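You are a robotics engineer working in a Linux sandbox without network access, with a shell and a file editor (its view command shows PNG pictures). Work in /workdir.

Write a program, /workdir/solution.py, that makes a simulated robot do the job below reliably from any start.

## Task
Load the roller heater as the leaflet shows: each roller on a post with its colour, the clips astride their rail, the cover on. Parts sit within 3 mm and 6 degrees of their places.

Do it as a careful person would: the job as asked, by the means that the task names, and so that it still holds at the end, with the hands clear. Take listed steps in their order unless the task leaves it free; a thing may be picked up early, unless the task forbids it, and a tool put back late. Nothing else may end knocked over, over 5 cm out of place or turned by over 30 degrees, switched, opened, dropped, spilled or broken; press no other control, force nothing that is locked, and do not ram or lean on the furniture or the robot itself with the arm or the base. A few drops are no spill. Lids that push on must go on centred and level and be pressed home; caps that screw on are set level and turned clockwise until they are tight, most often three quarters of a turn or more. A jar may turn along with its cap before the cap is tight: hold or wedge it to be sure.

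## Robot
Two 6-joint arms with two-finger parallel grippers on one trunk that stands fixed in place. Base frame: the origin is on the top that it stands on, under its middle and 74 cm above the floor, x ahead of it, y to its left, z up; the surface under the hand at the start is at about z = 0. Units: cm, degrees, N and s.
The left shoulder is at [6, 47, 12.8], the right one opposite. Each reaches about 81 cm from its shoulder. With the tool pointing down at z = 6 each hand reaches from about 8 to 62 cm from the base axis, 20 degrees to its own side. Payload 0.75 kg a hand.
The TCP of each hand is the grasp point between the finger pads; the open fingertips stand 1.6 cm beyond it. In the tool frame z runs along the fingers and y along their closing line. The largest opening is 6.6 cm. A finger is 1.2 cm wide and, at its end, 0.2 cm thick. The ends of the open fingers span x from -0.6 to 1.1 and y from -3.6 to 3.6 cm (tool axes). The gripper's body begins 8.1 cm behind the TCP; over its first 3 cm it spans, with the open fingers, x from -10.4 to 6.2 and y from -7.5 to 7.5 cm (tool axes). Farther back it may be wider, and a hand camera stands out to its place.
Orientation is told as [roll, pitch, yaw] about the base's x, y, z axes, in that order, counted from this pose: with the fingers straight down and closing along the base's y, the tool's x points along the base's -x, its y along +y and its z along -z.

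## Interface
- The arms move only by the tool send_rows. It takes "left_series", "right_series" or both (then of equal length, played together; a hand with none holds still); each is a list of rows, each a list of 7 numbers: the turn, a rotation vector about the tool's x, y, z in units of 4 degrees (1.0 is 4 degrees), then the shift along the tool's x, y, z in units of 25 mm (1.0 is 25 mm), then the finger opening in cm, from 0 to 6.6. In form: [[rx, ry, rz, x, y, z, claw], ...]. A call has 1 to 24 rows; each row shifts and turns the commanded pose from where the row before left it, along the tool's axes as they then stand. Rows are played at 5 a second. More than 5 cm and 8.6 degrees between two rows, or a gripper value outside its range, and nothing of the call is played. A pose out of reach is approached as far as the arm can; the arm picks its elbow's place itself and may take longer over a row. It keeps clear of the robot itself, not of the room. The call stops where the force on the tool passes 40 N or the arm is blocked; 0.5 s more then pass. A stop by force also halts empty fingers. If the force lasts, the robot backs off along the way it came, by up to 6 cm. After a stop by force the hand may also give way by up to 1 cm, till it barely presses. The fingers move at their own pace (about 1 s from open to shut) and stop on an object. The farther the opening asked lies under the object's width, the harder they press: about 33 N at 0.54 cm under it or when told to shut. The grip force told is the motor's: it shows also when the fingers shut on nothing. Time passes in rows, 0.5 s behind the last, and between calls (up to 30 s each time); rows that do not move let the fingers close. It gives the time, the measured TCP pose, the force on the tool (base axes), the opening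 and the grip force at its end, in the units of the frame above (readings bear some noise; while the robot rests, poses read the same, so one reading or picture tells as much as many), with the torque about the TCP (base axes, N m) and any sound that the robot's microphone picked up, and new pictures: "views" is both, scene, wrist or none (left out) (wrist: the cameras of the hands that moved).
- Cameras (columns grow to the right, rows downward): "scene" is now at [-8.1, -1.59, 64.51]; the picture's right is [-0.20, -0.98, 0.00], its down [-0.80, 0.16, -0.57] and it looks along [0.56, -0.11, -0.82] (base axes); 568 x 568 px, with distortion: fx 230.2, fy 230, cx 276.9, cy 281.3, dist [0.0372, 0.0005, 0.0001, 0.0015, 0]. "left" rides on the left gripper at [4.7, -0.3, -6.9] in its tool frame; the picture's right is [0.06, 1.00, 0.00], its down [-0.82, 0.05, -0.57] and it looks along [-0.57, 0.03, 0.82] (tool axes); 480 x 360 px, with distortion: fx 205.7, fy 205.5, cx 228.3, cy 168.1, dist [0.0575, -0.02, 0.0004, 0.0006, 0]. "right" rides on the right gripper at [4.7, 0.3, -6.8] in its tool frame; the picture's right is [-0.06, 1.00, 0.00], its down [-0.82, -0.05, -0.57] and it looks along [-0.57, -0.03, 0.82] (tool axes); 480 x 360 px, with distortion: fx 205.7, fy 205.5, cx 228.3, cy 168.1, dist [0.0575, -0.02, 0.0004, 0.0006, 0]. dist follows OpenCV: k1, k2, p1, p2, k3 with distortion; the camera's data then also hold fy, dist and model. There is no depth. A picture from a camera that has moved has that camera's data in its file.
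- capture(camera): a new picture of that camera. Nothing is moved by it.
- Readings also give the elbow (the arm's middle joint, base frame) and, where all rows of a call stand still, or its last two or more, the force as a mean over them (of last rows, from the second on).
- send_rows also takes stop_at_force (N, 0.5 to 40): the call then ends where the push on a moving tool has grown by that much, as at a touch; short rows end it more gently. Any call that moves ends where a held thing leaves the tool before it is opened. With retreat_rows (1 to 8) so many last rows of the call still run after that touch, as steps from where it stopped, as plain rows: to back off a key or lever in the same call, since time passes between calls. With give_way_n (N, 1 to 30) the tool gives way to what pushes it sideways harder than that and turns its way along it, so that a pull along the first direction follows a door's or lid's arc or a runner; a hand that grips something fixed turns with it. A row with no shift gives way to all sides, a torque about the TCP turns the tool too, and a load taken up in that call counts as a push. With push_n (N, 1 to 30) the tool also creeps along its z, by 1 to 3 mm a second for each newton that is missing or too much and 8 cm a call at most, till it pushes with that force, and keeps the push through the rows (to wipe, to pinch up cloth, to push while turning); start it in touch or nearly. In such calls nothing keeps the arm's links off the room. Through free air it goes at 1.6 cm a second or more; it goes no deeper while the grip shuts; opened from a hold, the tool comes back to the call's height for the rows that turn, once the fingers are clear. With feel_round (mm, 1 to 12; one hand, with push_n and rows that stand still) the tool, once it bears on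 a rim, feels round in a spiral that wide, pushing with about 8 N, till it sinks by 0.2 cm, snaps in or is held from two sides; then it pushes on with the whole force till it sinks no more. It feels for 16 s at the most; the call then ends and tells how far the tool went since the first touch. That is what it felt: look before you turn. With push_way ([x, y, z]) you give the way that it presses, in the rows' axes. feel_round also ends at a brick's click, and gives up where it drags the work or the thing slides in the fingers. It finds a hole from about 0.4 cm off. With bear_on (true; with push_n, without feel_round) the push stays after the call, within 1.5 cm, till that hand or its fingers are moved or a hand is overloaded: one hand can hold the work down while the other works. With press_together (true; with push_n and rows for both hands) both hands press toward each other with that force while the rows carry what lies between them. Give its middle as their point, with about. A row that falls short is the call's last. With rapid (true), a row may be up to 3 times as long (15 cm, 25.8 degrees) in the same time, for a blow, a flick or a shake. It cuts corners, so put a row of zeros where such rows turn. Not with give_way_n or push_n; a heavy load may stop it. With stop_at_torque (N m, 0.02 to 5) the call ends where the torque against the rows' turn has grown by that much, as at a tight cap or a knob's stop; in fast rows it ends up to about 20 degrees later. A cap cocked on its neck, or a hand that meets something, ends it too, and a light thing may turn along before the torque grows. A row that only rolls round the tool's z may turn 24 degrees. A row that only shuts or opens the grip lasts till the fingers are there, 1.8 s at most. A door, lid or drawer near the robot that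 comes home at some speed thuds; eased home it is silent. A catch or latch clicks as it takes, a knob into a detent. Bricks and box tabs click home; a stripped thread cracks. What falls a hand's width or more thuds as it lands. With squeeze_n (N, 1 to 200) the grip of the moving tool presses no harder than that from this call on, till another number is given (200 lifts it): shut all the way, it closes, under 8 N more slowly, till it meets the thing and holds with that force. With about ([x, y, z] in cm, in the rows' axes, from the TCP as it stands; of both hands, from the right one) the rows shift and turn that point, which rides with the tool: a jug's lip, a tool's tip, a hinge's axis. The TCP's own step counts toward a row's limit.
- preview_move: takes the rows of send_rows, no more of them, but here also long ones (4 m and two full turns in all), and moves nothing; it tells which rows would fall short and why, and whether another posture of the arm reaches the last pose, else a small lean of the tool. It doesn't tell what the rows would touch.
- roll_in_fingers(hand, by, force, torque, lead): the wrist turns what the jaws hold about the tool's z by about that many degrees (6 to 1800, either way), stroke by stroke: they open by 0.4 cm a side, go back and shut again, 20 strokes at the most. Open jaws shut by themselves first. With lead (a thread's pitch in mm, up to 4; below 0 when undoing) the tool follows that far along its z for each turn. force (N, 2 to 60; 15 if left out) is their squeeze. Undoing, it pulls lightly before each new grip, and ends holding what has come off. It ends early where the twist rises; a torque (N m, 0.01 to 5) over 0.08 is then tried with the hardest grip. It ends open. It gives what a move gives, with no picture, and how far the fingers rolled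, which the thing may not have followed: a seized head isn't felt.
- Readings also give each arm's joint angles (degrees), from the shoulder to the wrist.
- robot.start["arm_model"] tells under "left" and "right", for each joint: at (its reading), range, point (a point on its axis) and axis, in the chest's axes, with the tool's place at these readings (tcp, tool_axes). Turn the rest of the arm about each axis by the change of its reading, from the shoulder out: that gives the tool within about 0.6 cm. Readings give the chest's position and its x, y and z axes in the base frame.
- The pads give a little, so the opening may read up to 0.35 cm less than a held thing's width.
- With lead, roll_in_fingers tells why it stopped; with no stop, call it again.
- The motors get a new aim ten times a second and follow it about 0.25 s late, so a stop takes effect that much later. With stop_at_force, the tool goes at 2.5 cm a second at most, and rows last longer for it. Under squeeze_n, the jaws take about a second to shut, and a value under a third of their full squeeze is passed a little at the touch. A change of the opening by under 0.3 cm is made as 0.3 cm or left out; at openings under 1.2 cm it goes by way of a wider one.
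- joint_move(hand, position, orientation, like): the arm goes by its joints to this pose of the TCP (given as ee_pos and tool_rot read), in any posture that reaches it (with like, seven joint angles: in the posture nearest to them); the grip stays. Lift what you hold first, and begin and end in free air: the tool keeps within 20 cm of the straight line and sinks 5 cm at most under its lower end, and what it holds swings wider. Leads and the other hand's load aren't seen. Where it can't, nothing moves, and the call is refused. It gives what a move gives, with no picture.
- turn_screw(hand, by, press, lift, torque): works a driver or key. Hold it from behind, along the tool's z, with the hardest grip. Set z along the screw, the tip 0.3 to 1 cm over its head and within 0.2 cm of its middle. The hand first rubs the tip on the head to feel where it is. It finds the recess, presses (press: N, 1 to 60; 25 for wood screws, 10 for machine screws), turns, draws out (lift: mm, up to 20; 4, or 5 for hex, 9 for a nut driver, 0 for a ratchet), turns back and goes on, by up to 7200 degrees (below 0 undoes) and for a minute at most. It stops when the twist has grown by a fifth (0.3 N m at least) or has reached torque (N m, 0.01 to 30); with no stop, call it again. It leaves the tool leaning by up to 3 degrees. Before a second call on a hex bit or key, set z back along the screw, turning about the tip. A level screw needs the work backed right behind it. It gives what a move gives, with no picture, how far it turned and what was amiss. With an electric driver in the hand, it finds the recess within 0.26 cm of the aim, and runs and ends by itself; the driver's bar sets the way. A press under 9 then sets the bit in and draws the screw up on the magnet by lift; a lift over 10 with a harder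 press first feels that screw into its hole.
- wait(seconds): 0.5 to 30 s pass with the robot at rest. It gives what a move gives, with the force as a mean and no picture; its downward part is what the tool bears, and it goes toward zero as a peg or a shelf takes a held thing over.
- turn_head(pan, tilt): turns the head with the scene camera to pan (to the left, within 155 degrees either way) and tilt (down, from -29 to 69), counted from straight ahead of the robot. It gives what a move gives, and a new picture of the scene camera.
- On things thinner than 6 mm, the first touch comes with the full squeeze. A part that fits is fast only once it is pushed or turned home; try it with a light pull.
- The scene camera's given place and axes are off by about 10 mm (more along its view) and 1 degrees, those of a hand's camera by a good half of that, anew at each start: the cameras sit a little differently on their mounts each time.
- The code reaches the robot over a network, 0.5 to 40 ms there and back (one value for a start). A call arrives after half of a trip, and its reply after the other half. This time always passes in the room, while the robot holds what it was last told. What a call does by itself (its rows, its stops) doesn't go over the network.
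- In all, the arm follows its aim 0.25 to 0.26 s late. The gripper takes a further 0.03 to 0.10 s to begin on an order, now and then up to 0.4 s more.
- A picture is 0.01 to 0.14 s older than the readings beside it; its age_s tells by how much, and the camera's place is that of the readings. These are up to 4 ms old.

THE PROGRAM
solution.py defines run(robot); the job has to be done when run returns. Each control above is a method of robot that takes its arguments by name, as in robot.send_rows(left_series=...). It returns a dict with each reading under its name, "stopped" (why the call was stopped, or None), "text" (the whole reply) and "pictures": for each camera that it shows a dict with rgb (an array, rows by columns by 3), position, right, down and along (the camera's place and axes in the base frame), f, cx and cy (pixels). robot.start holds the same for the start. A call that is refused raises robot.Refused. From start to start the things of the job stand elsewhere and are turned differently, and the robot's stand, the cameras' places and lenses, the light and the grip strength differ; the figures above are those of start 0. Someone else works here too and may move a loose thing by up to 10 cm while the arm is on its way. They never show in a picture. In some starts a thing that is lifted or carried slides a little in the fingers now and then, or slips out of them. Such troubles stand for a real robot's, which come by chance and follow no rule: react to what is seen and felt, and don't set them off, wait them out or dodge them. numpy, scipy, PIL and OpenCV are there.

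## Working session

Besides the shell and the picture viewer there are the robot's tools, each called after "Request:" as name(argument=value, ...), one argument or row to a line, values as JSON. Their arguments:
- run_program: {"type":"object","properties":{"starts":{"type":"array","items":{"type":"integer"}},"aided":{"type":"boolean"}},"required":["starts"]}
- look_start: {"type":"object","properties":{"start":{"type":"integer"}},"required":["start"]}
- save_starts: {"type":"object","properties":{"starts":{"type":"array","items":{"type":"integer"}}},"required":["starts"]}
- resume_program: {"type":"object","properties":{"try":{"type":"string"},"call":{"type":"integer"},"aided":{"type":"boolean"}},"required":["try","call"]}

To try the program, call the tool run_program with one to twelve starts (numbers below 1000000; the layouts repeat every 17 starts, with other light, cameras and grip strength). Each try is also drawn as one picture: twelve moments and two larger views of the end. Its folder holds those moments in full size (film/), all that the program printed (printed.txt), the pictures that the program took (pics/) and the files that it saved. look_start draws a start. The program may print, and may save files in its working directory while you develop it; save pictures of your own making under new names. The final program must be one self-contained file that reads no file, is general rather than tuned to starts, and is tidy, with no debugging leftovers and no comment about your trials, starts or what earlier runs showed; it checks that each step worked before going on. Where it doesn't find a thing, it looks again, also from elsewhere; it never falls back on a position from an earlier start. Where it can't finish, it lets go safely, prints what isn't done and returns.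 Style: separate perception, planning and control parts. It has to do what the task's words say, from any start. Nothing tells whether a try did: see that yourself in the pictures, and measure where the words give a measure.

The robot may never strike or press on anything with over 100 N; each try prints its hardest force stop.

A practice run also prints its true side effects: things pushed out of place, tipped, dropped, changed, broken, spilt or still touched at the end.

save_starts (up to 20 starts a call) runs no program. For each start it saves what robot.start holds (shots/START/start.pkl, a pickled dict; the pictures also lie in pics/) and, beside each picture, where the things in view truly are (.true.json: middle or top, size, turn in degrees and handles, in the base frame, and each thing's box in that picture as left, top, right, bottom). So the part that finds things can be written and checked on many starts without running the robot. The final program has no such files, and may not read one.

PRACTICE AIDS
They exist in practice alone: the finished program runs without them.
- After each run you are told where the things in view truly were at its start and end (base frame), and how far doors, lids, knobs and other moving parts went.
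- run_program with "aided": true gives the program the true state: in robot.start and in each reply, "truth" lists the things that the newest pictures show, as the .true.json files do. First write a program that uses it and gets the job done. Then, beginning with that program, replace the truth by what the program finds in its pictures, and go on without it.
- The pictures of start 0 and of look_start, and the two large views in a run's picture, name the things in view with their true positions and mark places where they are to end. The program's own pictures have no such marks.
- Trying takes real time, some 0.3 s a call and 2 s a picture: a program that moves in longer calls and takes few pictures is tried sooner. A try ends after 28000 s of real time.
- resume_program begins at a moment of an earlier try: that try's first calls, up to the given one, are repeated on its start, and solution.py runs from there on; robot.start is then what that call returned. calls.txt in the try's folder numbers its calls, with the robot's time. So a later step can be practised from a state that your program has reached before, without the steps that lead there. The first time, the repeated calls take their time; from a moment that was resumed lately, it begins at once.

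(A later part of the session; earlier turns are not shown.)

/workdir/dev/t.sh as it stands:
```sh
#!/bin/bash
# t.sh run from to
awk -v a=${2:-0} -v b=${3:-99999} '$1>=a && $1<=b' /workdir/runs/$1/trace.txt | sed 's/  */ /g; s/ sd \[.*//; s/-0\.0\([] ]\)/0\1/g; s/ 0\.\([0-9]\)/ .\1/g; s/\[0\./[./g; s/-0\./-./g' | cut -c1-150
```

Request:
run_program(
  starts=[110,113,114,116,117,112],
)

```text
start 110: the program ran to its end; ended at 981 s after 800 calls; force stops 0; side effects: none; picture: runs/040_start110/film.png
truly, at the start (base frame, cm): roller heater middle [29.6, -3.5, 4.8], turned 9.0 degrees; large roller middle [41.5, 35.1, 3.7], turned -83.0 degrees; large roller middle [40.5, 23.8, 3.7], turned -154.0 degrees; large roller middle [31.6, 27.3, 3.7], turned -36.0 degrees; large roller middle [26.3, 36.5, 3.7], turned -90.0 degrees; medium roller middle [49.0, 21.4, 3.7], turned 6.0 degrees; medium roller middle [35.8, 37.0, 3.7], turned -90.0 degrees; medium roller middle [28.2, 18.5, 3.7], turned -112.0 degrees; small roller middle [52.7, 36.5, 3.1], turned -46.0 degrees; small roller middle [26.1, 30.2, 3.7], turned 38.0 degrees; small roller middle [28.0, 9.2, 3.1], turned 87.0 degrees; roller clip middle [31.4, -24.4, 2.5], turned -114.0 degrees; roller clip middle [24.5, -28.3, 2.5], turned -12.0 degrees; roller clip middle [26.8, -35.3, 2.5], turned 5.0 degrees; roller clip middle [26.0, -43.2, 2.5], turned -91.0 degrees; clear roller cover middle [42.7, -34.4, 5.7], turned -91.0 degrees
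truly, at the end (base frame, cm): roller heater middle [30.1, -3.1, 4.8], turned 8.0 degrees; large roller middle [19.6, -1.1, 8.1], turned 158.0 degrees; large roller middle [24.6, -0.4, 8.1], turned 141.0 degrees; large roller middle [34.5, 1.0, 8.1], turned -84.0 degrees; large roller middle [29.5, 0.3, 8.1], turned -178.0 degrees; medium roller middle [20.3, -8.4, 8.1], turned -22.0 degrees; medium roller middle [27.7, -7.3, 8.1], turned -142.0 degrees; medium roller middle [24.0, -7.8, 8.1], turned -112.0 degrees; small roller middle [31.1, -6.8, 8.1], turned -120.0 degrees; small roller middle [34.2, -6.4, 8.1], turned 68.0 degrees; small roller middle [37.3, -6.0, 8.1], turned 68.0 degrees; roller clip middle [30.2, -33.7, 1.8], turned 67.0 degrees; roller clip middle [39.8, 2.9, 6.9], turned 7.0 degrees; roller clip middle [40.7, -3.1, 7.0], turned 8.0 degrees; roller clip middle [40.2, -0.1, 6.9], turned 8.0 degrees; clear roller cover middle [42.7, -34.4, 5.7], turned -91.0 degrees
calls 800 | 30 SETBACK the hands' cameras did not find the heater | 533 SETBACK the clip does not come off its rail | 765 SETBACK a clip is not where it was | 777 SETBACK a clip has moved | 787 SETBACK a clip has moved | 791 SETBACK a clip has moved | 795 SETBACK a clip has moved | 798 SETBACK a clip has moved

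start 113: the program ran to its end; ended at 804 s after 700 calls; force stops 0; side effects: none; picture: runs/040_start113/film.png
truly, at the start (base frame, cm): roller heater middle [29.2, -11.1, 4.8], turned -86.0 degrees; large roller middle [45.2, 18.1, 3.7], turned -29.0 degrees; large roller middle [39.8, 11.0, 3.7], turned -90.0 degrees; large roller middle [30.4, 17.0, 3.7], turned -57.0 degrees; large roller middle [26.3, 26.5, 3.7], turned -90.0 degrees; medium roller middle [40.6, 25.0, 3.7], turned -151.0 degrees; medium roller middle [35.8, 27.0, 3.7], turned -90.0 degrees; medium roller middle [24.1, 19.1, 3.7], turned -136.0 degrees; small roller middle [49.1, 10.9, 3.7], turned -159.0 degrees; small roller middle [45.8, 25.5, 3.7], turned -102.0 degrees; small roller middle [32.7, 11.2, 3.7], turned -90.0 degrees; roller clip middle [30.1, -30.2, 2.5], turned -33.0 degrees; roller clip middle [33.1, -40.6, 2.5], turned -126.0 degrees; roller clip middle [26.8, -45.5, 2.5], turned -90.0 degrees; roller clip middle [26.8, -51.5, 2.5], turned -90.0 degrees; clear roller cover middle [43.4, -42.5, 5.7], turned -90.0 degrees
truly, at the end (base frame, cm): roller heater middle [29.1, -10.9, 4.8], turned -86.0 degrees; large roller middle [32.0, -0.6, 8.1], turned -26.0 degrees; large roller middle [32.9, -15.5, 8.1], turned -107.0 degrees; large roller middle [32.2, -5.5, 8.1], turned -63.0 degrees; large roller middle [32.6, -10.5, 8.1], turned -97.0 degrees; medium roller middle [24.8, -0.6, 8.1], turned 123.0 degrees; medium roller middle [24.9, -4.4, 8.1], turned -127.0 degrees; medium roller middle [25.1, -8.1, 8.1], turned -123.0 degrees; small roller middle [25.7, -17.9, 8.1], turned 145.0 degrees; small roller middle [25.4, -11.7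, 8.1], turned -160.0 degrees; small roller middle [25.6, -14.7, 8.1], turned -97.0 degrees; roller clip middle [31.3, -21.2, 7.0], turned -86.0 degrees; roller clip middle [25.3, -21.6, 7.2], turned -87.0 degrees; roller clip middle [34.3, -21.0, 6.9], turned -87.0 degrees; roller clip middle [28.4, -21.4, 7.0], turned -88.0 degrees; clear roller cover middle [29.2, -11.0, 9.4], turned -86.0 degrees
calls 700 | 612 SETBACK a clip is not where it was

start 114: the program ran to its end; ended at 930 s after 804 calls; force stops 1, the hardest at 40 N; side effects: none; picture: runs/040_start114/film.png
truly, at the start (base frame, cm): roller heater middle [31.4, -14.7, 4.8], turned -16.0 degrees; large roller middle [46.6, 20.3, 3.7], turned 117.0 degrees; large roller middle [39.8, 11.0, 3.7], turned -90.0 degrees; large roller middle [24.7, 16.2, 3.7], turned 64.0 degrees; large roller middle [26.3, 26.5, 3.7], turned -90.0 degrees; medium roller middle [31.7, 20.1, 3.7], turned 99.0 degrees; medium roller middle [35.8, 27.0, 3.7], turned -90.0 degrees; medium roller middle [30.4, 14.1, 3.7], turned -27.0 degrees; small roller middle [52.7, 13.7, 3.1], turned 106.0 degrees; small roller middle [39.8, 20.0, 3.7], turned -90.0 degrees; small roller middle [33.9, 8.3, 3.7], turned -6.0 degrees; roller clip middle [31.8, -34.4, 2.5], turned 107.0 degrees; roller clip middle [22.7, -37.9, 2.5], turned 171.0 degrees; roller clip middle [26.2, -45.0, 2.5], turned -92.0 degrees; roller clip middle [26.5, -53.9, 2.5], turned 70.0 degrees; clear roller cover middle [42.9, -42.4, 5.7], turned -92.0 degrees
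truly, at the end (base frame, cm): roller heater middle [31.2, -14.9, 4.8], turned -17.0 degrees; large roller middle [32.1, -11.5, 8.1], turned 69.0 degrees; large roller middle [22.5, -8.6, 8.1], turned -87.0 degrees; large roller middle [36.8, -12.9, 8.1], turned 17.0 degrees; large roller middle [27.2, -10.0, 8.1], turned -85.0 degrees; medium roller middle [23.6, -16.6, 8.1], turned -8.0 degrees; medium roller middle [27.3, -17.7, 8.1], turned -118.0 degrees; medium roller middle [20.0, -15.5, 8.1], turned -53.0 degrees; small roller middle [36.6, -20.5, 8.1], turned -92.0 degrees; small roller middle [30.6, -18.7, 8.1], turned 154.0 degrees; small roller middle [33.6, -19.5, 8.1], turned -45.0 degrees; roller clip middle [40.8, -19.3, 6.9], turned 164.0 degrees; roller clip middle [42.5, -13.6, 7.0], turned 164.0 degrees; roller clip middle [41.6, -16.4, 6.9], turned -17.0 degrees; roller clip middle [39.9, -22.2, 7.0], turned 162.0 degrees; clear roller cover middle [31.2, -14.9, 9.4], turned 163.0 degrees
calls 804 | 584 SETBACK the right arm stopped short: stopped (right hand): the force on the tool passe | 598 SETBACK a clip has moved

start 116: the program ran to its end; ended at 764 s after 685 calls; force stops 0; side effects: none; picture: runs/040_start116/film.png
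truly, at the start (base frame, cm): roller heater middle [32.8, -2.8, 4.8], turned -2.0 degrees; large roller middle [46.3, 33.7, 3.7], turned 19.0 degrees; large roller middle [40.1, 23.0, 3.7], turned 22.0 degrees; large roller middle [38.6, 11.7, 3.1], turned -163.0 degrees; large roller middle [26.3, 36.5, 3.7], turned -90.0 degrees; medium roller middle [46.4, 25.7, 3.7], turned 15.0 degrees; medium roller middle [35.8, 37.0, 3.7], turned -90.0 degrees; medium roller middle [33.0, 11.8, 3.1], turned -91.0 degrees; small roller middle [46.4, 18.0, 3.7], turned -173.0 degrees; small roller middle [39.8, 30.0, 3.7], turned -90.0 degrees; small roller middle [32.7, 21.2, 3.7], turned -90.0 degrees; roller clip middle [23.6, -22.9, 2.5], turned 165.0 degrees; roller clip middle [32.7, -21.6, 2.5], turned -151.0 degrees; roller clip middle [26.8, -35.5, 2.5], turned -90.0 degrees; roller clip middle [24.3, -39.8, 2.5], turned 144.0 degrees; clear roller cover middle [43.4, -32.5, 5.7], turned -90.0 degrees
truly, at the end (base frame, cm): roller heater middle [32.7, -2.6, 4.8], turned -2.0 degrees; large roller middle [37.6, 0.7, 8.1], turned -45.0 degrees; large roller middle [32.5, 0.9, 8.1], turned 42.0 degrees; large roller middle [22.6, 1.2, 8.1], turned 76.0 degrees; large roller middle [27.6, 1.1, 8.1], turned -159.0 degrees; medium roller middle [22.0, -6.1, 8.1], turned 4.0 degrees; medium roller middle [29.5, -6.3, 8.1], turned -124.0 degrees; medium roller middle [25.8, -6.2, 8.1], turned -72.0 degrees; small roller middle [36.1, -6.5, 8.1], turned -175.0 degrees; small roller middle [39.3, -6.6, 8.1], turned -115.0 degrees; small roller middle [33.1, -6.4, 8.1], turned -64.0 degrees; roller clip middle [43.2, 1.6, 6.9], turned 179.0 degrees; roller clip middle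 [43.0, -7.4, 6.9], turned -1.0 degrees; roller clip middle [43.0, -4.4, 6.9], turned -2.0 degrees; roller clip middle [43.1, -1.4, 6.9], turned 178.0 degrees; clear roller cover middle [32.7, -2.5, 9.4], turned 178.0 degrees
calls 685 |

start 117: the program ran to its end; ended at 762 s after 699 calls; force stops 0; side effects: none; picture: runs/040_start117/film.png
truly, at the start (base frame, cm): roller heater middle [29.2, -0.3, 4.8], turned -91.0 degrees; large roller middle [47.0, 38.6, 3.7], turned 67.0 degrees; large roller middle [41.8, 13.5, 3.1], turned 60.0 degrees; large roller middle [32.8, 29.0, 3.7], turned -90.0 degrees; large roller middle [26.3, 36.5, 3.7], turned -90.0 degrees; medium roller middle [47.9, 31.4, 3.7], turned -173.0 degrees; medium roller middle [35.8, 37.0, 3.7], turned -90.0 degrees; medium roller middle [27.7, 28.4, 3.7], turned 161.0 degrees; small roller middle [47.1, 20.8, 3.7], turned -90.0 degrees; small roller middle [41.1, 34.3, 3.7], turned -129.0 degrees; small roller middle [24.7, 21.3, 3.7], turned 133.0 degrees; roller clip middle [23.4, -20.8, 2.5], turned 63.0 degrees; roller clip middle [30.9, -24.0, 2.5], turned -105.0 degrees; roller clip middle [26.8, -35.5, 2.5], turned -90.0 degrees; roller clip middle [26.8, -41.5, 2.5], turned -90.0 degrees; clear roller cover middle [43.4, -32.5, 5.7], turned -90.0 degrees
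truly, at the end (base frame, cm): roller heater middle [29.2, -0.3, 4.8], turned -91.0 degrees; large roller middle [32.6, -5.1, 8.1], turned -4.0 degrees; large roller middle [32.8, 4.8, 8.1], turned 77.0 degrees; large roller middle [32.6, -0.1, 8.1], turned -138.0 degrees; large roller middle [32.8, 9.9, 8.1], turned -155.0 degrees; medium roller middle [25.5, 6.5, 8.1], turned 110.0 degrees; medium roller middle [25.5, 10.3, 8.1], turned -72.0 degrees; medium roller middle [25.4, 2.7, 8.1], turned -170.0 degrees; small roller middle [25.3, -7.0, 8.1], turned -151.0 degrees; small roller middle [25.3, -3.9, 8.1], turned 143.0 degrees; small roller middle [25.3, -0.8, 8.1], turned 104.0 degrees; roller clip middle [27.6, -10.7, 6.9], turned 89.0 degrees; roller clip middle [24.4, -10.6, 6.9], turned -91.0 degrees; roller clip middle [33.5, -10.8, 6.9], turned -90.0 degrees; roller clip middle [30.6, -10.7, 6.9], turned -90.0 degrees; clear roller cover middle [29.2, -0.4, 9.4], turned -91.0 degrees
calls 699 | 57 SETBACK the left arm stopped short: stopped in row 10 (left hand): the held thing left  | 486 SETBACK a clip has moved

start 112: the program ran to its end; ended at 845 s after 717 calls; force stops 0; side effects: none; picture: runs/040_start112/film.png
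truly, at the start (base frame, cm): roller heater middle [30.2, 1.6, 4.8], turned -8.0 degrees; large roller middle [43.3, 37.4, 3.7], turned -42.0 degrees; large roller middle [33.6, 22.6, 3.7], turned -46.0 degrees; large roller middle [32.8, 29.0, 3.7], turned -90.0 degrees; large roller middle [26.3, 36.5, 3.7], turned -90.0 degrees; medium roller middle [45.1, 25.7, 3.7], turned -139.0 degrees; medium roller middle [35.8, 37.0, 3.7], turned -90.0 degrees; medium roller middle [23.3, 20.9, 3.7], turned -53.0 degrees; small roller middle [50.4, 43.4, 3.1], turned 75.0 degrees; small roller middle [44.9, 31.9, 3.7], turned 80.0 degrees; small roller middle [28.2, 25.9, 3.7], turned -108.0 degrees; roller clip middle [32.4, -23.0, 2.5], turned 100.0 degrees; roller clip middle [41.5, -13.7, 1.9], turned 147.0 degrees; roller clip middle [26.8, -35.5, 2.5], turned -90.0 degrees; roller clip middle [18.4, -43.4, 1.9], turned -9.0 degrees; clear roller cover middle [43.4, -32.5, 5.7], turned -90.0 degrees
truly, at the end (base frame, cm): roller heater middle [30.2, 1.5, 4.8], turned -8.0 degrees; large roller middle [35.5, 4.3, 8.1], turned 31.0 degrees; large roller middle [30.6, 5.0, 8.1], turned -94.0 degrees; large roller middle [25.6, 5.8, 8.1], turned -118.0 degrees; large roller middle [20.7, 6.5, 8.1], turned -148.0 degrees; medium roller middle [23.0, -1.3, 8.1], turned -86.0 degrees; medium roller middle [19.2, -0.7, 8.1], turned -173.0 degrees; medium roller middle [26.7, -1.8, 8.1], turned -62.0 degrees; small roller middle [30.2, -2.3, 8.1], turned 67.0 degrees; small roller middle [36.4, -3.2, 8.1], turned 52.0 degrees; small roller middle [33.3, -2.8, 8.1], turned -99.0 degrees; roller clip middle [40.3, -1.4, 6.9], turned 173.0 degrees; roller clip middle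 [40.7, 1.5, 6.9], turned 172.0 degrees; roller clip middle [39.9, -4.4, 6.9], turned -8.0 degrees; roller clip middle [41.2, 4.5, 6.9], turned 171.0 degrees; clear roller cover middle [30.2, 1.6, 9.4], turned 172.0 degrees
calls 717 |
```

```bash
cd /workdir && dev/t.sh 040_start110 1 31 | grep -v '^ *[0-9]* go' | cut -c1-170; echo ...; dev/t.sh 040_start110 470 545 | cut -c1-150 | tail -75
```

```text
 1 PARK
 3 find heater 390/444 s0.00 at [27.91 -4.08 .59] yaw 8.8 tilt .6 d
 7 find heater 292/351 s0.00 at [32.13 -2.83 .07] yaw 5.5 tilt 9.0 d [3.1 -8.4 -3.1][4.36 .59 .07]
 9 find heater 253/304 s0.00 at [32.08 -3.83 1.52] yaw 5.6 tilt 8.2 d [1.8 -8.0 -3.0][4.16 -.40 1.52]
 11 find heater NONE
 13 find heater 336/367 s0.00 at [30.88 -3.35 -.53] yaw 3.4 tilt 8.6 d [3.7 -7.7 -5.1][3.04 .26 -.53]
 15 find heater NONE
 17 find heater NONE
 17 PARK
 20 find heater 407/470 s0.00 at [28.98 -3.97 -.17] yaw 11.4 tilt 1.0 d [-.3 1.0 2.6][1.07 -.05 -.17]
 22 find heater 439/518 s0.00 at [28.99 -3.71 .27] yaw 11.6 tilt .9 d [.9 .1 2.8][1.12 .20 .27]
 24 find heater 377/425 s0.00 at [28.77 -3.32 -.05] yaw 11.4 tilt .3 d [-.3 .0 2.6][.97 .62 -.05]
 26 find heater 323/377 s0.00 at [29.40 -3.87 -.48] yaw 10.8 tilt 1.1 d [-1.1 .2 2.0][1.50 -.02 -.48]
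 28 find heater 302/326 s0.00 at [29.69 -4.07 -.63] yaw 10.6 tilt 1.9 d [-1.9 -.1 1.8][1.76 -.26 -.63]
 30 find heater 319/361 s0.00 at [29.51 -4.20 -.26] yaw 10.9 tilt 2.0 d [-1.3 1.5 2.1][1.56 -.36 -.26]
 30 SETBACK the hands' cameras did not find the heater
 30 PRINT the hands' cameras did not find the heater
 30 RECOVER
 31 LOCATE_HEATER
 31 PARK
...
 485 go r [39.58 2.40 6.95] miss [-.2 -.1 .3] [-.05 .04 -.25] b0 P2.4 L[-.10 -.03 .29] F [2 1 11] w 1.66
 486 go r [39.60 2.41 6.95] miss [-.2 .2 .1] [-.07 .03 -.25] b0 P3.8 L[-.06 .12 -.04] F [2 0 12] w 1.66
 487 go r [39.55 2.41 6.95] miss [-.1 .2 0] [-.02 .04 -.25] b0 P5.3 L[-.01 .11 -.04] F [-9 -12 5] w 1.66
 488 go r [39.55 2.41 6.95] miss [-.1 .2 0] [-.02 .04 -.25] b0 P6.8 L[-.01 .11 -.04] F [-10 -13 5] w 1.66
 489 go r [39.56 2.41 6.95] miss [-.1 .2 -.1] [-.03 .04 -.25] b0 P8.3 L[-.03 .02 -.15] F [-4 -7 10] w 1.66
 490 go r [39.57 2.40 6.95] miss [.1 .1 .1] [-.04 .04 -.25] b0 P9.8 L[-.00 -.44 .27] F [-6 -9 10] w 1.66
 491 go r [39.50 2.38 6.53] miss [.0 .0 -.2] [.03 .07 .17] b0 P11.2 L[-.02 .50 -.37] F [12 13 19] w 1.66
 492 go r [39.52 2.39 6.53] miss [.1 -.1 -.1] [.01 .05 -.16] b0 P10.2 L[-.04 -.37 .02] F [-9 -12 8] w 1.66
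 493 go r [39.54 2.38 6.39] miss [.1 .1 .2] [-.01 .06 -.02] b0.0 P11.1 L[.01 .22 .17] F [11 12 19] w 1.66
 493 pressed to 26 N, left .02 miss [-.01 .06] push 11 max 11
 494 go r [39.57 2.40 6.39] miss [.1 .1 .0] [-.04 .05 -.25] b0 P11.3 L[-.02 -.30 .13] F [-10 -14 10] w 1.66
 495 go r [39.51 2.37 6.01] miss [.1 .2 -.2] [.02 .08 .13] b0 P12.7 L[.02 .62 -.28] F [10 11 18] w 1.66
 496 go r [39.53 2.37 6.00] miss [.2 .1 0] [.00 .07 -.24] b0 P12.0 L[.02 -.35 .18] F [-7 -11 11] w 1.66
 497 go r [39.49 2.37 5.70] miss [.1 -.1 .2] [.04 .08 .05] b0 P13.4 L[-.01 .19 .18] F [8 9 20] w 1.66
 498 go r [39.56 2.36 5.67] miss [.1 .1 0] [-.03 .09 -.22] b0 P13.1 L[-.03 -.05 .04] F [4 4 22] w 1.66
 499 go r [39.55 2.36 5.67] miss [.0 .1 -.1] [-.02 .09 -.25] b0 P14.4 L[-.03 -.07 -.05] F [-3 -5 18] w 1.66
 500 go r [39.55 2.36 5.67] miss [.0 .2 -.4] [-.02 .08 -.25] b0 P15.9 L[-.03 -.06 -.33] F [2 1 21] w 1.66
 501 go r [39.53 2.36 5.66] miss [.0 .2 -.2] [-.00 .08 -.24] b0 P17.4 L[.01 .12 -.13] F [6 7 26] w 1.66
 502 go r [39.53 2.37 5.66] miss [.0 .2 -.2] [-.00 .07 -.25] b0 P18.8 L[.01 .08 -.11] F [-6 -8 20] w 1.66
 503 go r [39.52 2.37 5.66] miss [.0 .2 -.1] [.01 .07 -.25] b0 P20.3 L[.03 .16 -.01] F [-7 -8 20] w 1.66
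 504 go r [39.52 2.37 5.66] miss [.0 .2 -.1] [.01 .07 -.25] b0 P21.8 L[.03 .16 -.01] F [-10 -13 19] w 1.66
 505 go r [39.52 2.36 5.65] miss [.1 .2 -.2] [.01 .08 -.24] b0 P23.2 L[.05 .00 -.04] F [-5 -6 22] w 1.66
 506 go r [39.52 2.36 5.65] miss [.1 .2 -.2] [.01 .08 -.25] b0 P24.7 L[.05 .00 -.04] F [-4 -5 24] w 1.66
 506 pressed to 26 N, left .41 miss [.01 .08] push 26 max 26
 506 pressed to 26 N, left 1.33 miss [.01 .08] push 26 max 26
 507 go r [39.51 2.50 9.81] miss [0 .1 -.2] [-.00 .00 -.02] b0.1 F [-3 -3 -2] w 1.66
 508 fingers 2.36 -> 2.37
 509 go r [39.53 2.93 14.94] miss [-.2 .4 .0] [-.08 -.03 -.44] b0 F [-14 -17 -5] w 2.37
 509 CHECK_SEATED
 510 fit heater 41/41 s0.00 at [29.92 -3.64 .05] yaw 9.0 tilt .0 d [0 0 0][-.03 -.02 .05]
 510 fit clip 109/126 s0.81 at [39.51 2.30 5.69] yaw 9.3 tilt .8 d [-.7 .2 .3][-.01 -.12 .64]
 510 SITS 13 [-.7 .2 .3][-.01 -.12 .64]
 511 go r [39.60 2.37 12.61] miss [.2 -.2 .0] [-.07 -.02 .08] b0.2 F [16 20 1] w 2.37
 512 go r [39.56 2.28 11.36] miss [-.1 .0 .2] [-.03 .07 -.28] b-.2 F [15 18 2] w 2.37
 513 go r [39.54 2.25 10.66] miss [-.1 .1 .4] [-.01 .10 -.14] b0.1 F [2 2 4] w 2.37
 514 go r [39.52 2.37 9.80] miss [.1 -.1 -.1] [.01 -.02 .16] b0.5 F [2 2 5] w 2.37
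 515 go r [39.53 2.41 9.31] miss [.1 -.2 -.1] [.00 -.05 .02] b0.3 F [2 2 5] w 2.37
 516 fingers .0 -> 1.74
 517 go r [39.75 2.07 5.67] miss [1.0 .2 -.1] [-.21 .42 .66] b0.1 F [16 17 0] w 1.69
 518 go r [39.48 2.53 5.87] miss [.2 .0 -.3] [.06 -.04 .66] b0.1 P0.0 F [17 20 -2] w 1.69
 519 go r [39.48 2.51 6.03] miss [-.2 .1 -.1] [.06 -.02 .70] b0.1 P0.0 F [17 21 -3] w 1.69
 520 go r [39.59 2.43 6.21] miss [.2 -.1 .0] [-.05 .07 .72] b0.1 P0.0 F [16 16 -0] w 1.69
 521 go r [39.48 2.56 6.35] miss [.3 -.3 0] [.05 -.07 .78] b0.1 P0.0 F [17 20 -1] w 1.69
 522 go r [39.55 2.51 6.51] miss [-.1 -.2 .0] [-.02 -.01 .82] b0.1 P0.0 F [16 18 -1] w 1.69
 523 go r [39.45 2.55 6.67] miss [-.1 -.2 -.1] [.08 -.06 .86] b0.1 P0.0 F [17 21 -2] w 1.69
 524 go r [39.43 2.51 6.81] miss [.1 .2 .1] [.11 -.02 .92] b0.1 P0.0 F [18 21 -3] w 1.69
 525 go r [39.52 2.47 6.85] miss [.2 .1 -.1] [.02 .02 1.08] b0.1 P0.0 F [16 20 -3] w 1.69
 526 go r [39.48 2.60 6.92] miss [.1 -.3 -.2] [.06 -.11 1.21] b0.1 P0.0 F [17 22 -4] w 1.69
 527 go r [39.59 2.42 6.92] miss [.1 -.1 .1] [-.05 .07 1.41] b0.1 P0.0 F [18 23 -5] w 1.69
 528 go r [39.60 2.50 6.90] miss [.0 -.1 .1] [-.06 -.01 1.63] b0.1 P0.0 F [19 23 -5] w 1.69
 529 go r [39.57 2.67 6.89] miss [.4 -.3 0] [-.03 -.18 1.81] b0.1 P0.0 F [21 25 -4] w 1.69
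 530 go r [39.74 2.51 6.85] miss [0 .2 -.1] [-.20 -.02 1.84] b0.1 P0.0 F [24 30 -4] w 1.69
 531 go r [39.79 2.35 6.89] miss [.0 .3 .1] [-.25 .14 1.76] b0.1 P0.0 F [25 28 -5] w 1.69
 532 go r [39.53 2.46 6.92] miss [.0 -.2 .0] [.00 .03 1.77] b0.1 P0.0 F [23 29 -6] w 1.69
 533 go r [39.62 2.43 11.22] miss [.1 .2 -.2] [-.07 .09 -.00] b0.1 F [-13 -16 -12] w 1.69
 533 SETBACK the clip does not come off its rail
 533 PRINT the clip does not come off its rail
 533 RECOVER
 534 fingers .0 -> 1.69
 535 go r [39.38 2.65 13.58] miss [-.1 -.1 -.2] [.16 -.19 -.08] b0.1 F [-15 -16 -6] w 1.69
 536 PLAN ('right', 'clip', 'held', 'grasp', 0, 'pitch 24', 'slot', 13, '[10.4 4.5 5.0]', 'tilt 0', 'cost 3.0')
 536 SEAT
 537 go r [39.60 2.47 13.44] miss [.1 .0 .3] [-.08 -.02 .06] b0.0 F [3 4 -4] w 1.69
 538 held clip 94/104 s0.82 at [39.63 2.79 13.48] yaw 9.2 tilt 4.0 d [3.9 -.9 .5][.07 .31 -.01]
 538 fit heater 70/77 s0.00 at [30.61 -3.20 -.02] yaw 8.5 tilt .3 d [.1 -.3 -.5][.72 .30 -.02]
 538 AIM foot in seat [-.57 .03 8.44] sidestep [.00 .08 .00]
 539 go r [40.23 2.92 11.18] miss [-.3 .0 .0] [-.04 -.07 -.25] b-.1 L[-.06 -.31 .01] F [17 20 4] w 1.69
 540 go r [40.29 2.83 9.82] miss [.1 .3 .1] [-.09 .02 .07] b0.0 L[.05 .35 .03] F [-7 -11 -2] w 1.69
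 541 go r [40.25 3.08 9.39] miss [-.3 .3 -.3] [-.06 -.24 -.27] b0.1 L[.08 -.94 -.16] F [-14 -17 -5] w 1.69
 542 go r [40.19 2.91 8.81] miss [-.2 .1 -.1] [.00 -.06 -.12] b-.1 L[.01 .11 -.16] F [3 4 5] w 1.69
 543 go r [40.25 2.85 8.60] miss [-.3 .3 .2] [-.05 -.01 -.25] b0.0 L[.02 .42 .08] F [-1 -2 3] w 1.69
 544 held clip 83/104 s0.81 at [40.26 2.86 8.57] yaw 8.2 tilt 2.5 d [.3 -.1 -.2][.00 .01 -.00]
 544 fit heater 73/75 s0.00 at [30.59 -3.18 .07] yaw 8.4 tilt .2 d [.1 .1 0][-.01 .02 .07]
 544 AIM foot in seat [.03 -.01 3.51] sidestep [.00 .08 .00]
 545 go r [40.23 2.87 8.09] miss [.1 -.1 .0] [-.01 -.01 .12] b0.4 L[-.01 -.03 .04] F [-4 -3 2] w 1.69
```

```bash
cd /workdir && dev/t.sh 040_start110 545 800 | grep -v '^ *[0-9]* go' | grep -vE 'fit heater|held clip|PRINT|AIM' | cut -c1-190
```

```text
 560 pressed to 26 N, left -.04 miss [.02 .15] push 15 max 16
 568 pressed to 26 N, left .44 miss [-.01 -.01] push 22 max 22
 568 pressed to 26 N, left 1.36 miss [-.01 -.01] push 22 max 22
 570 fingers 2.36 -> 2.37
 571 CHECK_SEATED
 572 fit clip 114/128 s0.86 at [40.20 2.65 5.65] yaw 8.7 tilt 2.6 d [-2.5 .3 .5][-.01 -.10 .61]
 572 SITS 13 [-2.5 .3 .5][-.01 -.10 .61]
 579 fingers .0 -> 1.69
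 590 PLAN ('right', 'clip', 'held', 'grasp', 0, 'pitch 24', 'slot', 13, '[10.4 4.5 5.0]', 'tilt 0', 'cost 3.2')
 590 SEAT
 623 pressed to 26 N, left -.42 miss [.02 .26] push 13 max 16
 628 pressed to 26 N, left -.15 miss [-.02 .10] push 15 max 16
 633 pressed to 22 N, left .75 miss [-.00 .10] push 22 max 22
 635 fingers 2.3899999999999997 -> 2.39
 636 CHECK_SEATED
 637 fit clip 101/117 s0.80 at [40.22 2.55 5.13] yaw 7.9 tilt 1.0 d [-.9 .4 -.2][-.01 .01 .10]
 637 SITS 13 [-.9 .4 -.2][-.01 .01 .10]
 637 PLAN ('right', 'clip', '[26.3 -43.4 2.4]', 'grasp', 2, 'pitch 16', 'slot', 12, '[10.4 1.5 5.0]', 'tilt 0', 'cost 2.0')
 637 PICK
 639 find clip 130/154 s0.90 at [26.39 -43.40 .29] yaw 89.6 tilt .1 d [-.1 -.1 2.2][-.03 -.12 -.21]
 646 find clip 107/141 s0.92 at [26.34 -43.39 .50] yaw 88.7 tilt .1 d [0 .1 -.9][.01 .05 .20]
 650 fingers .0 -> 1.64
 651 PLAN ('right', 'clip', 'held', 'grasp', 0, 'pitch 16', 'slot', 12, '[10.4 1.5 5.0]', 'tilt 0', 'cost 1.8')
 651 SEAT
 686 pressed to 26 N, left -.18 miss [.02 .08] push 15 max 18
 690 pressed to 26 N, left .05 miss [-.00 .10] push 17 max 18
 695 pressed to 24 N, left .79 miss [-.02 .10] push 24 max 24
 697 fingers 2.34 -> 2.34
 698 CHECK_SEATED
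 699 fit clip 76/89 s0.81 at [40.66 -.42 5.29] yaw 7.7 tilt .4 d [-.4 .3 -.5][-.00 -.08 .31]
 699 SITS 12 [-.4 .3 -.5][-.00 -.08 .31]
 699 PLAN ('right', 'clip', '[27.1 -35.3 2.4]', 'grasp', 1, 'pitch 8', 'slot', 11, '[10.4 -1.5 5.0]', 'tilt 0', 'cost 3.6')
 699 PICK
 701 find clip 107/137 s0.86 at [27.07 -35.39 .44] yaw 3.5 tilt .1 d [.1 0 -.4][.00 -.08 -.06]
 708 find clip 98/135 s0.82 at [27.08 -35.38 .57] yaw 4.1 tilt .1 d [.1 0 .5][.01 .01 .13]
 712 fingers .0 -> 1.61
 713 PLAN ('right', 'clip', 'held', 'grasp', 0, 'pitch 8', 'slot', 11, '[10.4 -1.5 5.0]', 'tilt 0', 'cost 3.3')
 713 SEAT
 743 pressed to 26 N, left -.04 miss [.03 .02] push 16 max 17
 747 pressed to 26 N, left -.00 miss [.01 .10] push 15 max 17
 752 pressed to 23 N, left .82 miss [-.02 .07] push 24 max 24
 754 fingers 2.31 -> 2.31
 755 CHECK_SEATED
 756 fit clip 91/96 s0.92 at [41.05 -3.53 5.25] yaw 7.8 tilt 2.1 d [-2.1 .9 -.2][-.01 -.16 .14]
 756 SITS 11 [-2.1 .9 -.2][-.01 -.16 .14]
 756 PLAN ('right', 'clip', '[31.6 -24.6 2.4]', 'grasp', 1, 'pitch 8', 'slot', 10, '[10.4 -4.5 5.0]', 'tilt 0', 'cost 3.4')
 756 PICK
 758 find clip 125/137 s0.90 at [31.81 -24.61 .23] yaw 65.9 tilt .1 d [-.1 0 .6][.11 -.18 -.27]
 765 find clip NONE
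 765 SETBACK a clip is not where it was
 765 RECOVER
 767 SURVEY
 767 EXAMINE
 775 fallen clip 4 near [31.8 -24.6 1.8] None
 775 standing clip [30.1 -35.0]0.06 [30.6 -33.5]0.01
 775 PLAN ('right', 'clip', '[30.6 -33.5 2.4]', 'grasp', 1, 'pitch 8', 'slot', 10, '[10.4 -4.5 5.0]', 'tilt 0', 'cost 3.4')
 775 PICK
 777 find clip 120/144 s0.71 at [30.71 -33.28 .64] yaw 67.4 tilt .1 d [.0 -.1 89.0][-.00 .25 .14]
 777 SETBACK a clip has moved
 777 RECOVER
 778 PLAN ('right', 'clip', '[30.7 -33.3 2.6]', 'grasp', 1, 'pitch 8', 'slot', 10, '[10.4 -4.5 5.0]', 'tilt 0', 'cost 2.9')
 778 PICK
 780 find clip 76/138 s0.69 at [30.60 -33.39 .74] yaw 67.2 tilt .3 d [-.3 .0 -.2][-.14 .06 .10]
 787 find clip 50/125 s0.68 at [30.51 -33.27 .97] yaw 154.9 tilt .3 d [-.3 -.2 87.8][.09 .12 .23]
 787 SETBACK a clip has moved
 787 RECOVER
 789 PLAN ('right', 'clip', '[30.5 -33.3 2.9]', 'grasp', 1, 'pitch 8', 'slot', 10, '[10.4 -4.5 5.0]', 'tilt 0', 'cost 4.5')
 789 PICK
 791 find clip 125/147 s0.78 at [30.64 -33.49 .58] yaw -113.0 tilt .0 d [0 0 92.0][-.21 .14 -.39]
 791 SETBACK a clip has moved
 791 RECOVER
 792 PLAN ('right', 'clip', '[30.6 -33.5 2.5]', 'grasp', 1, 'pitch 8', 'slot', 10, '[10.4 -4.5 5.0]', 'tilt 0', 'cost 4.0')
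 792 PICK
 795 find clip 94/149 s0.73 at [30.92 -33.65 1.37] yaw -23.3 tilt .2 d [-.2 -.1 89.7][.04 .32 .79]
 795 SETBACK a clip has moved
 795 RECOVER
 796 PLAN ('right', 'clip', '[30.9 -33.6 3.3]', 'grasp', 1, 'pitch 8', 'slot', 10, '[10.4 -4.5 5.0]', 'tilt 0', 'cost 5.8')
 796 PICK
 798 find clip 126/151 s0.75 at [30.65 -33.36 .83] yaw 66.4 tilt .2 d [.1 -.1 89.8][-.37 .16 -.54]
 798 SETBACK a clip has moved
 798 RECOVER
 799 PARK
 800 END t 980.5 cpu 37
```

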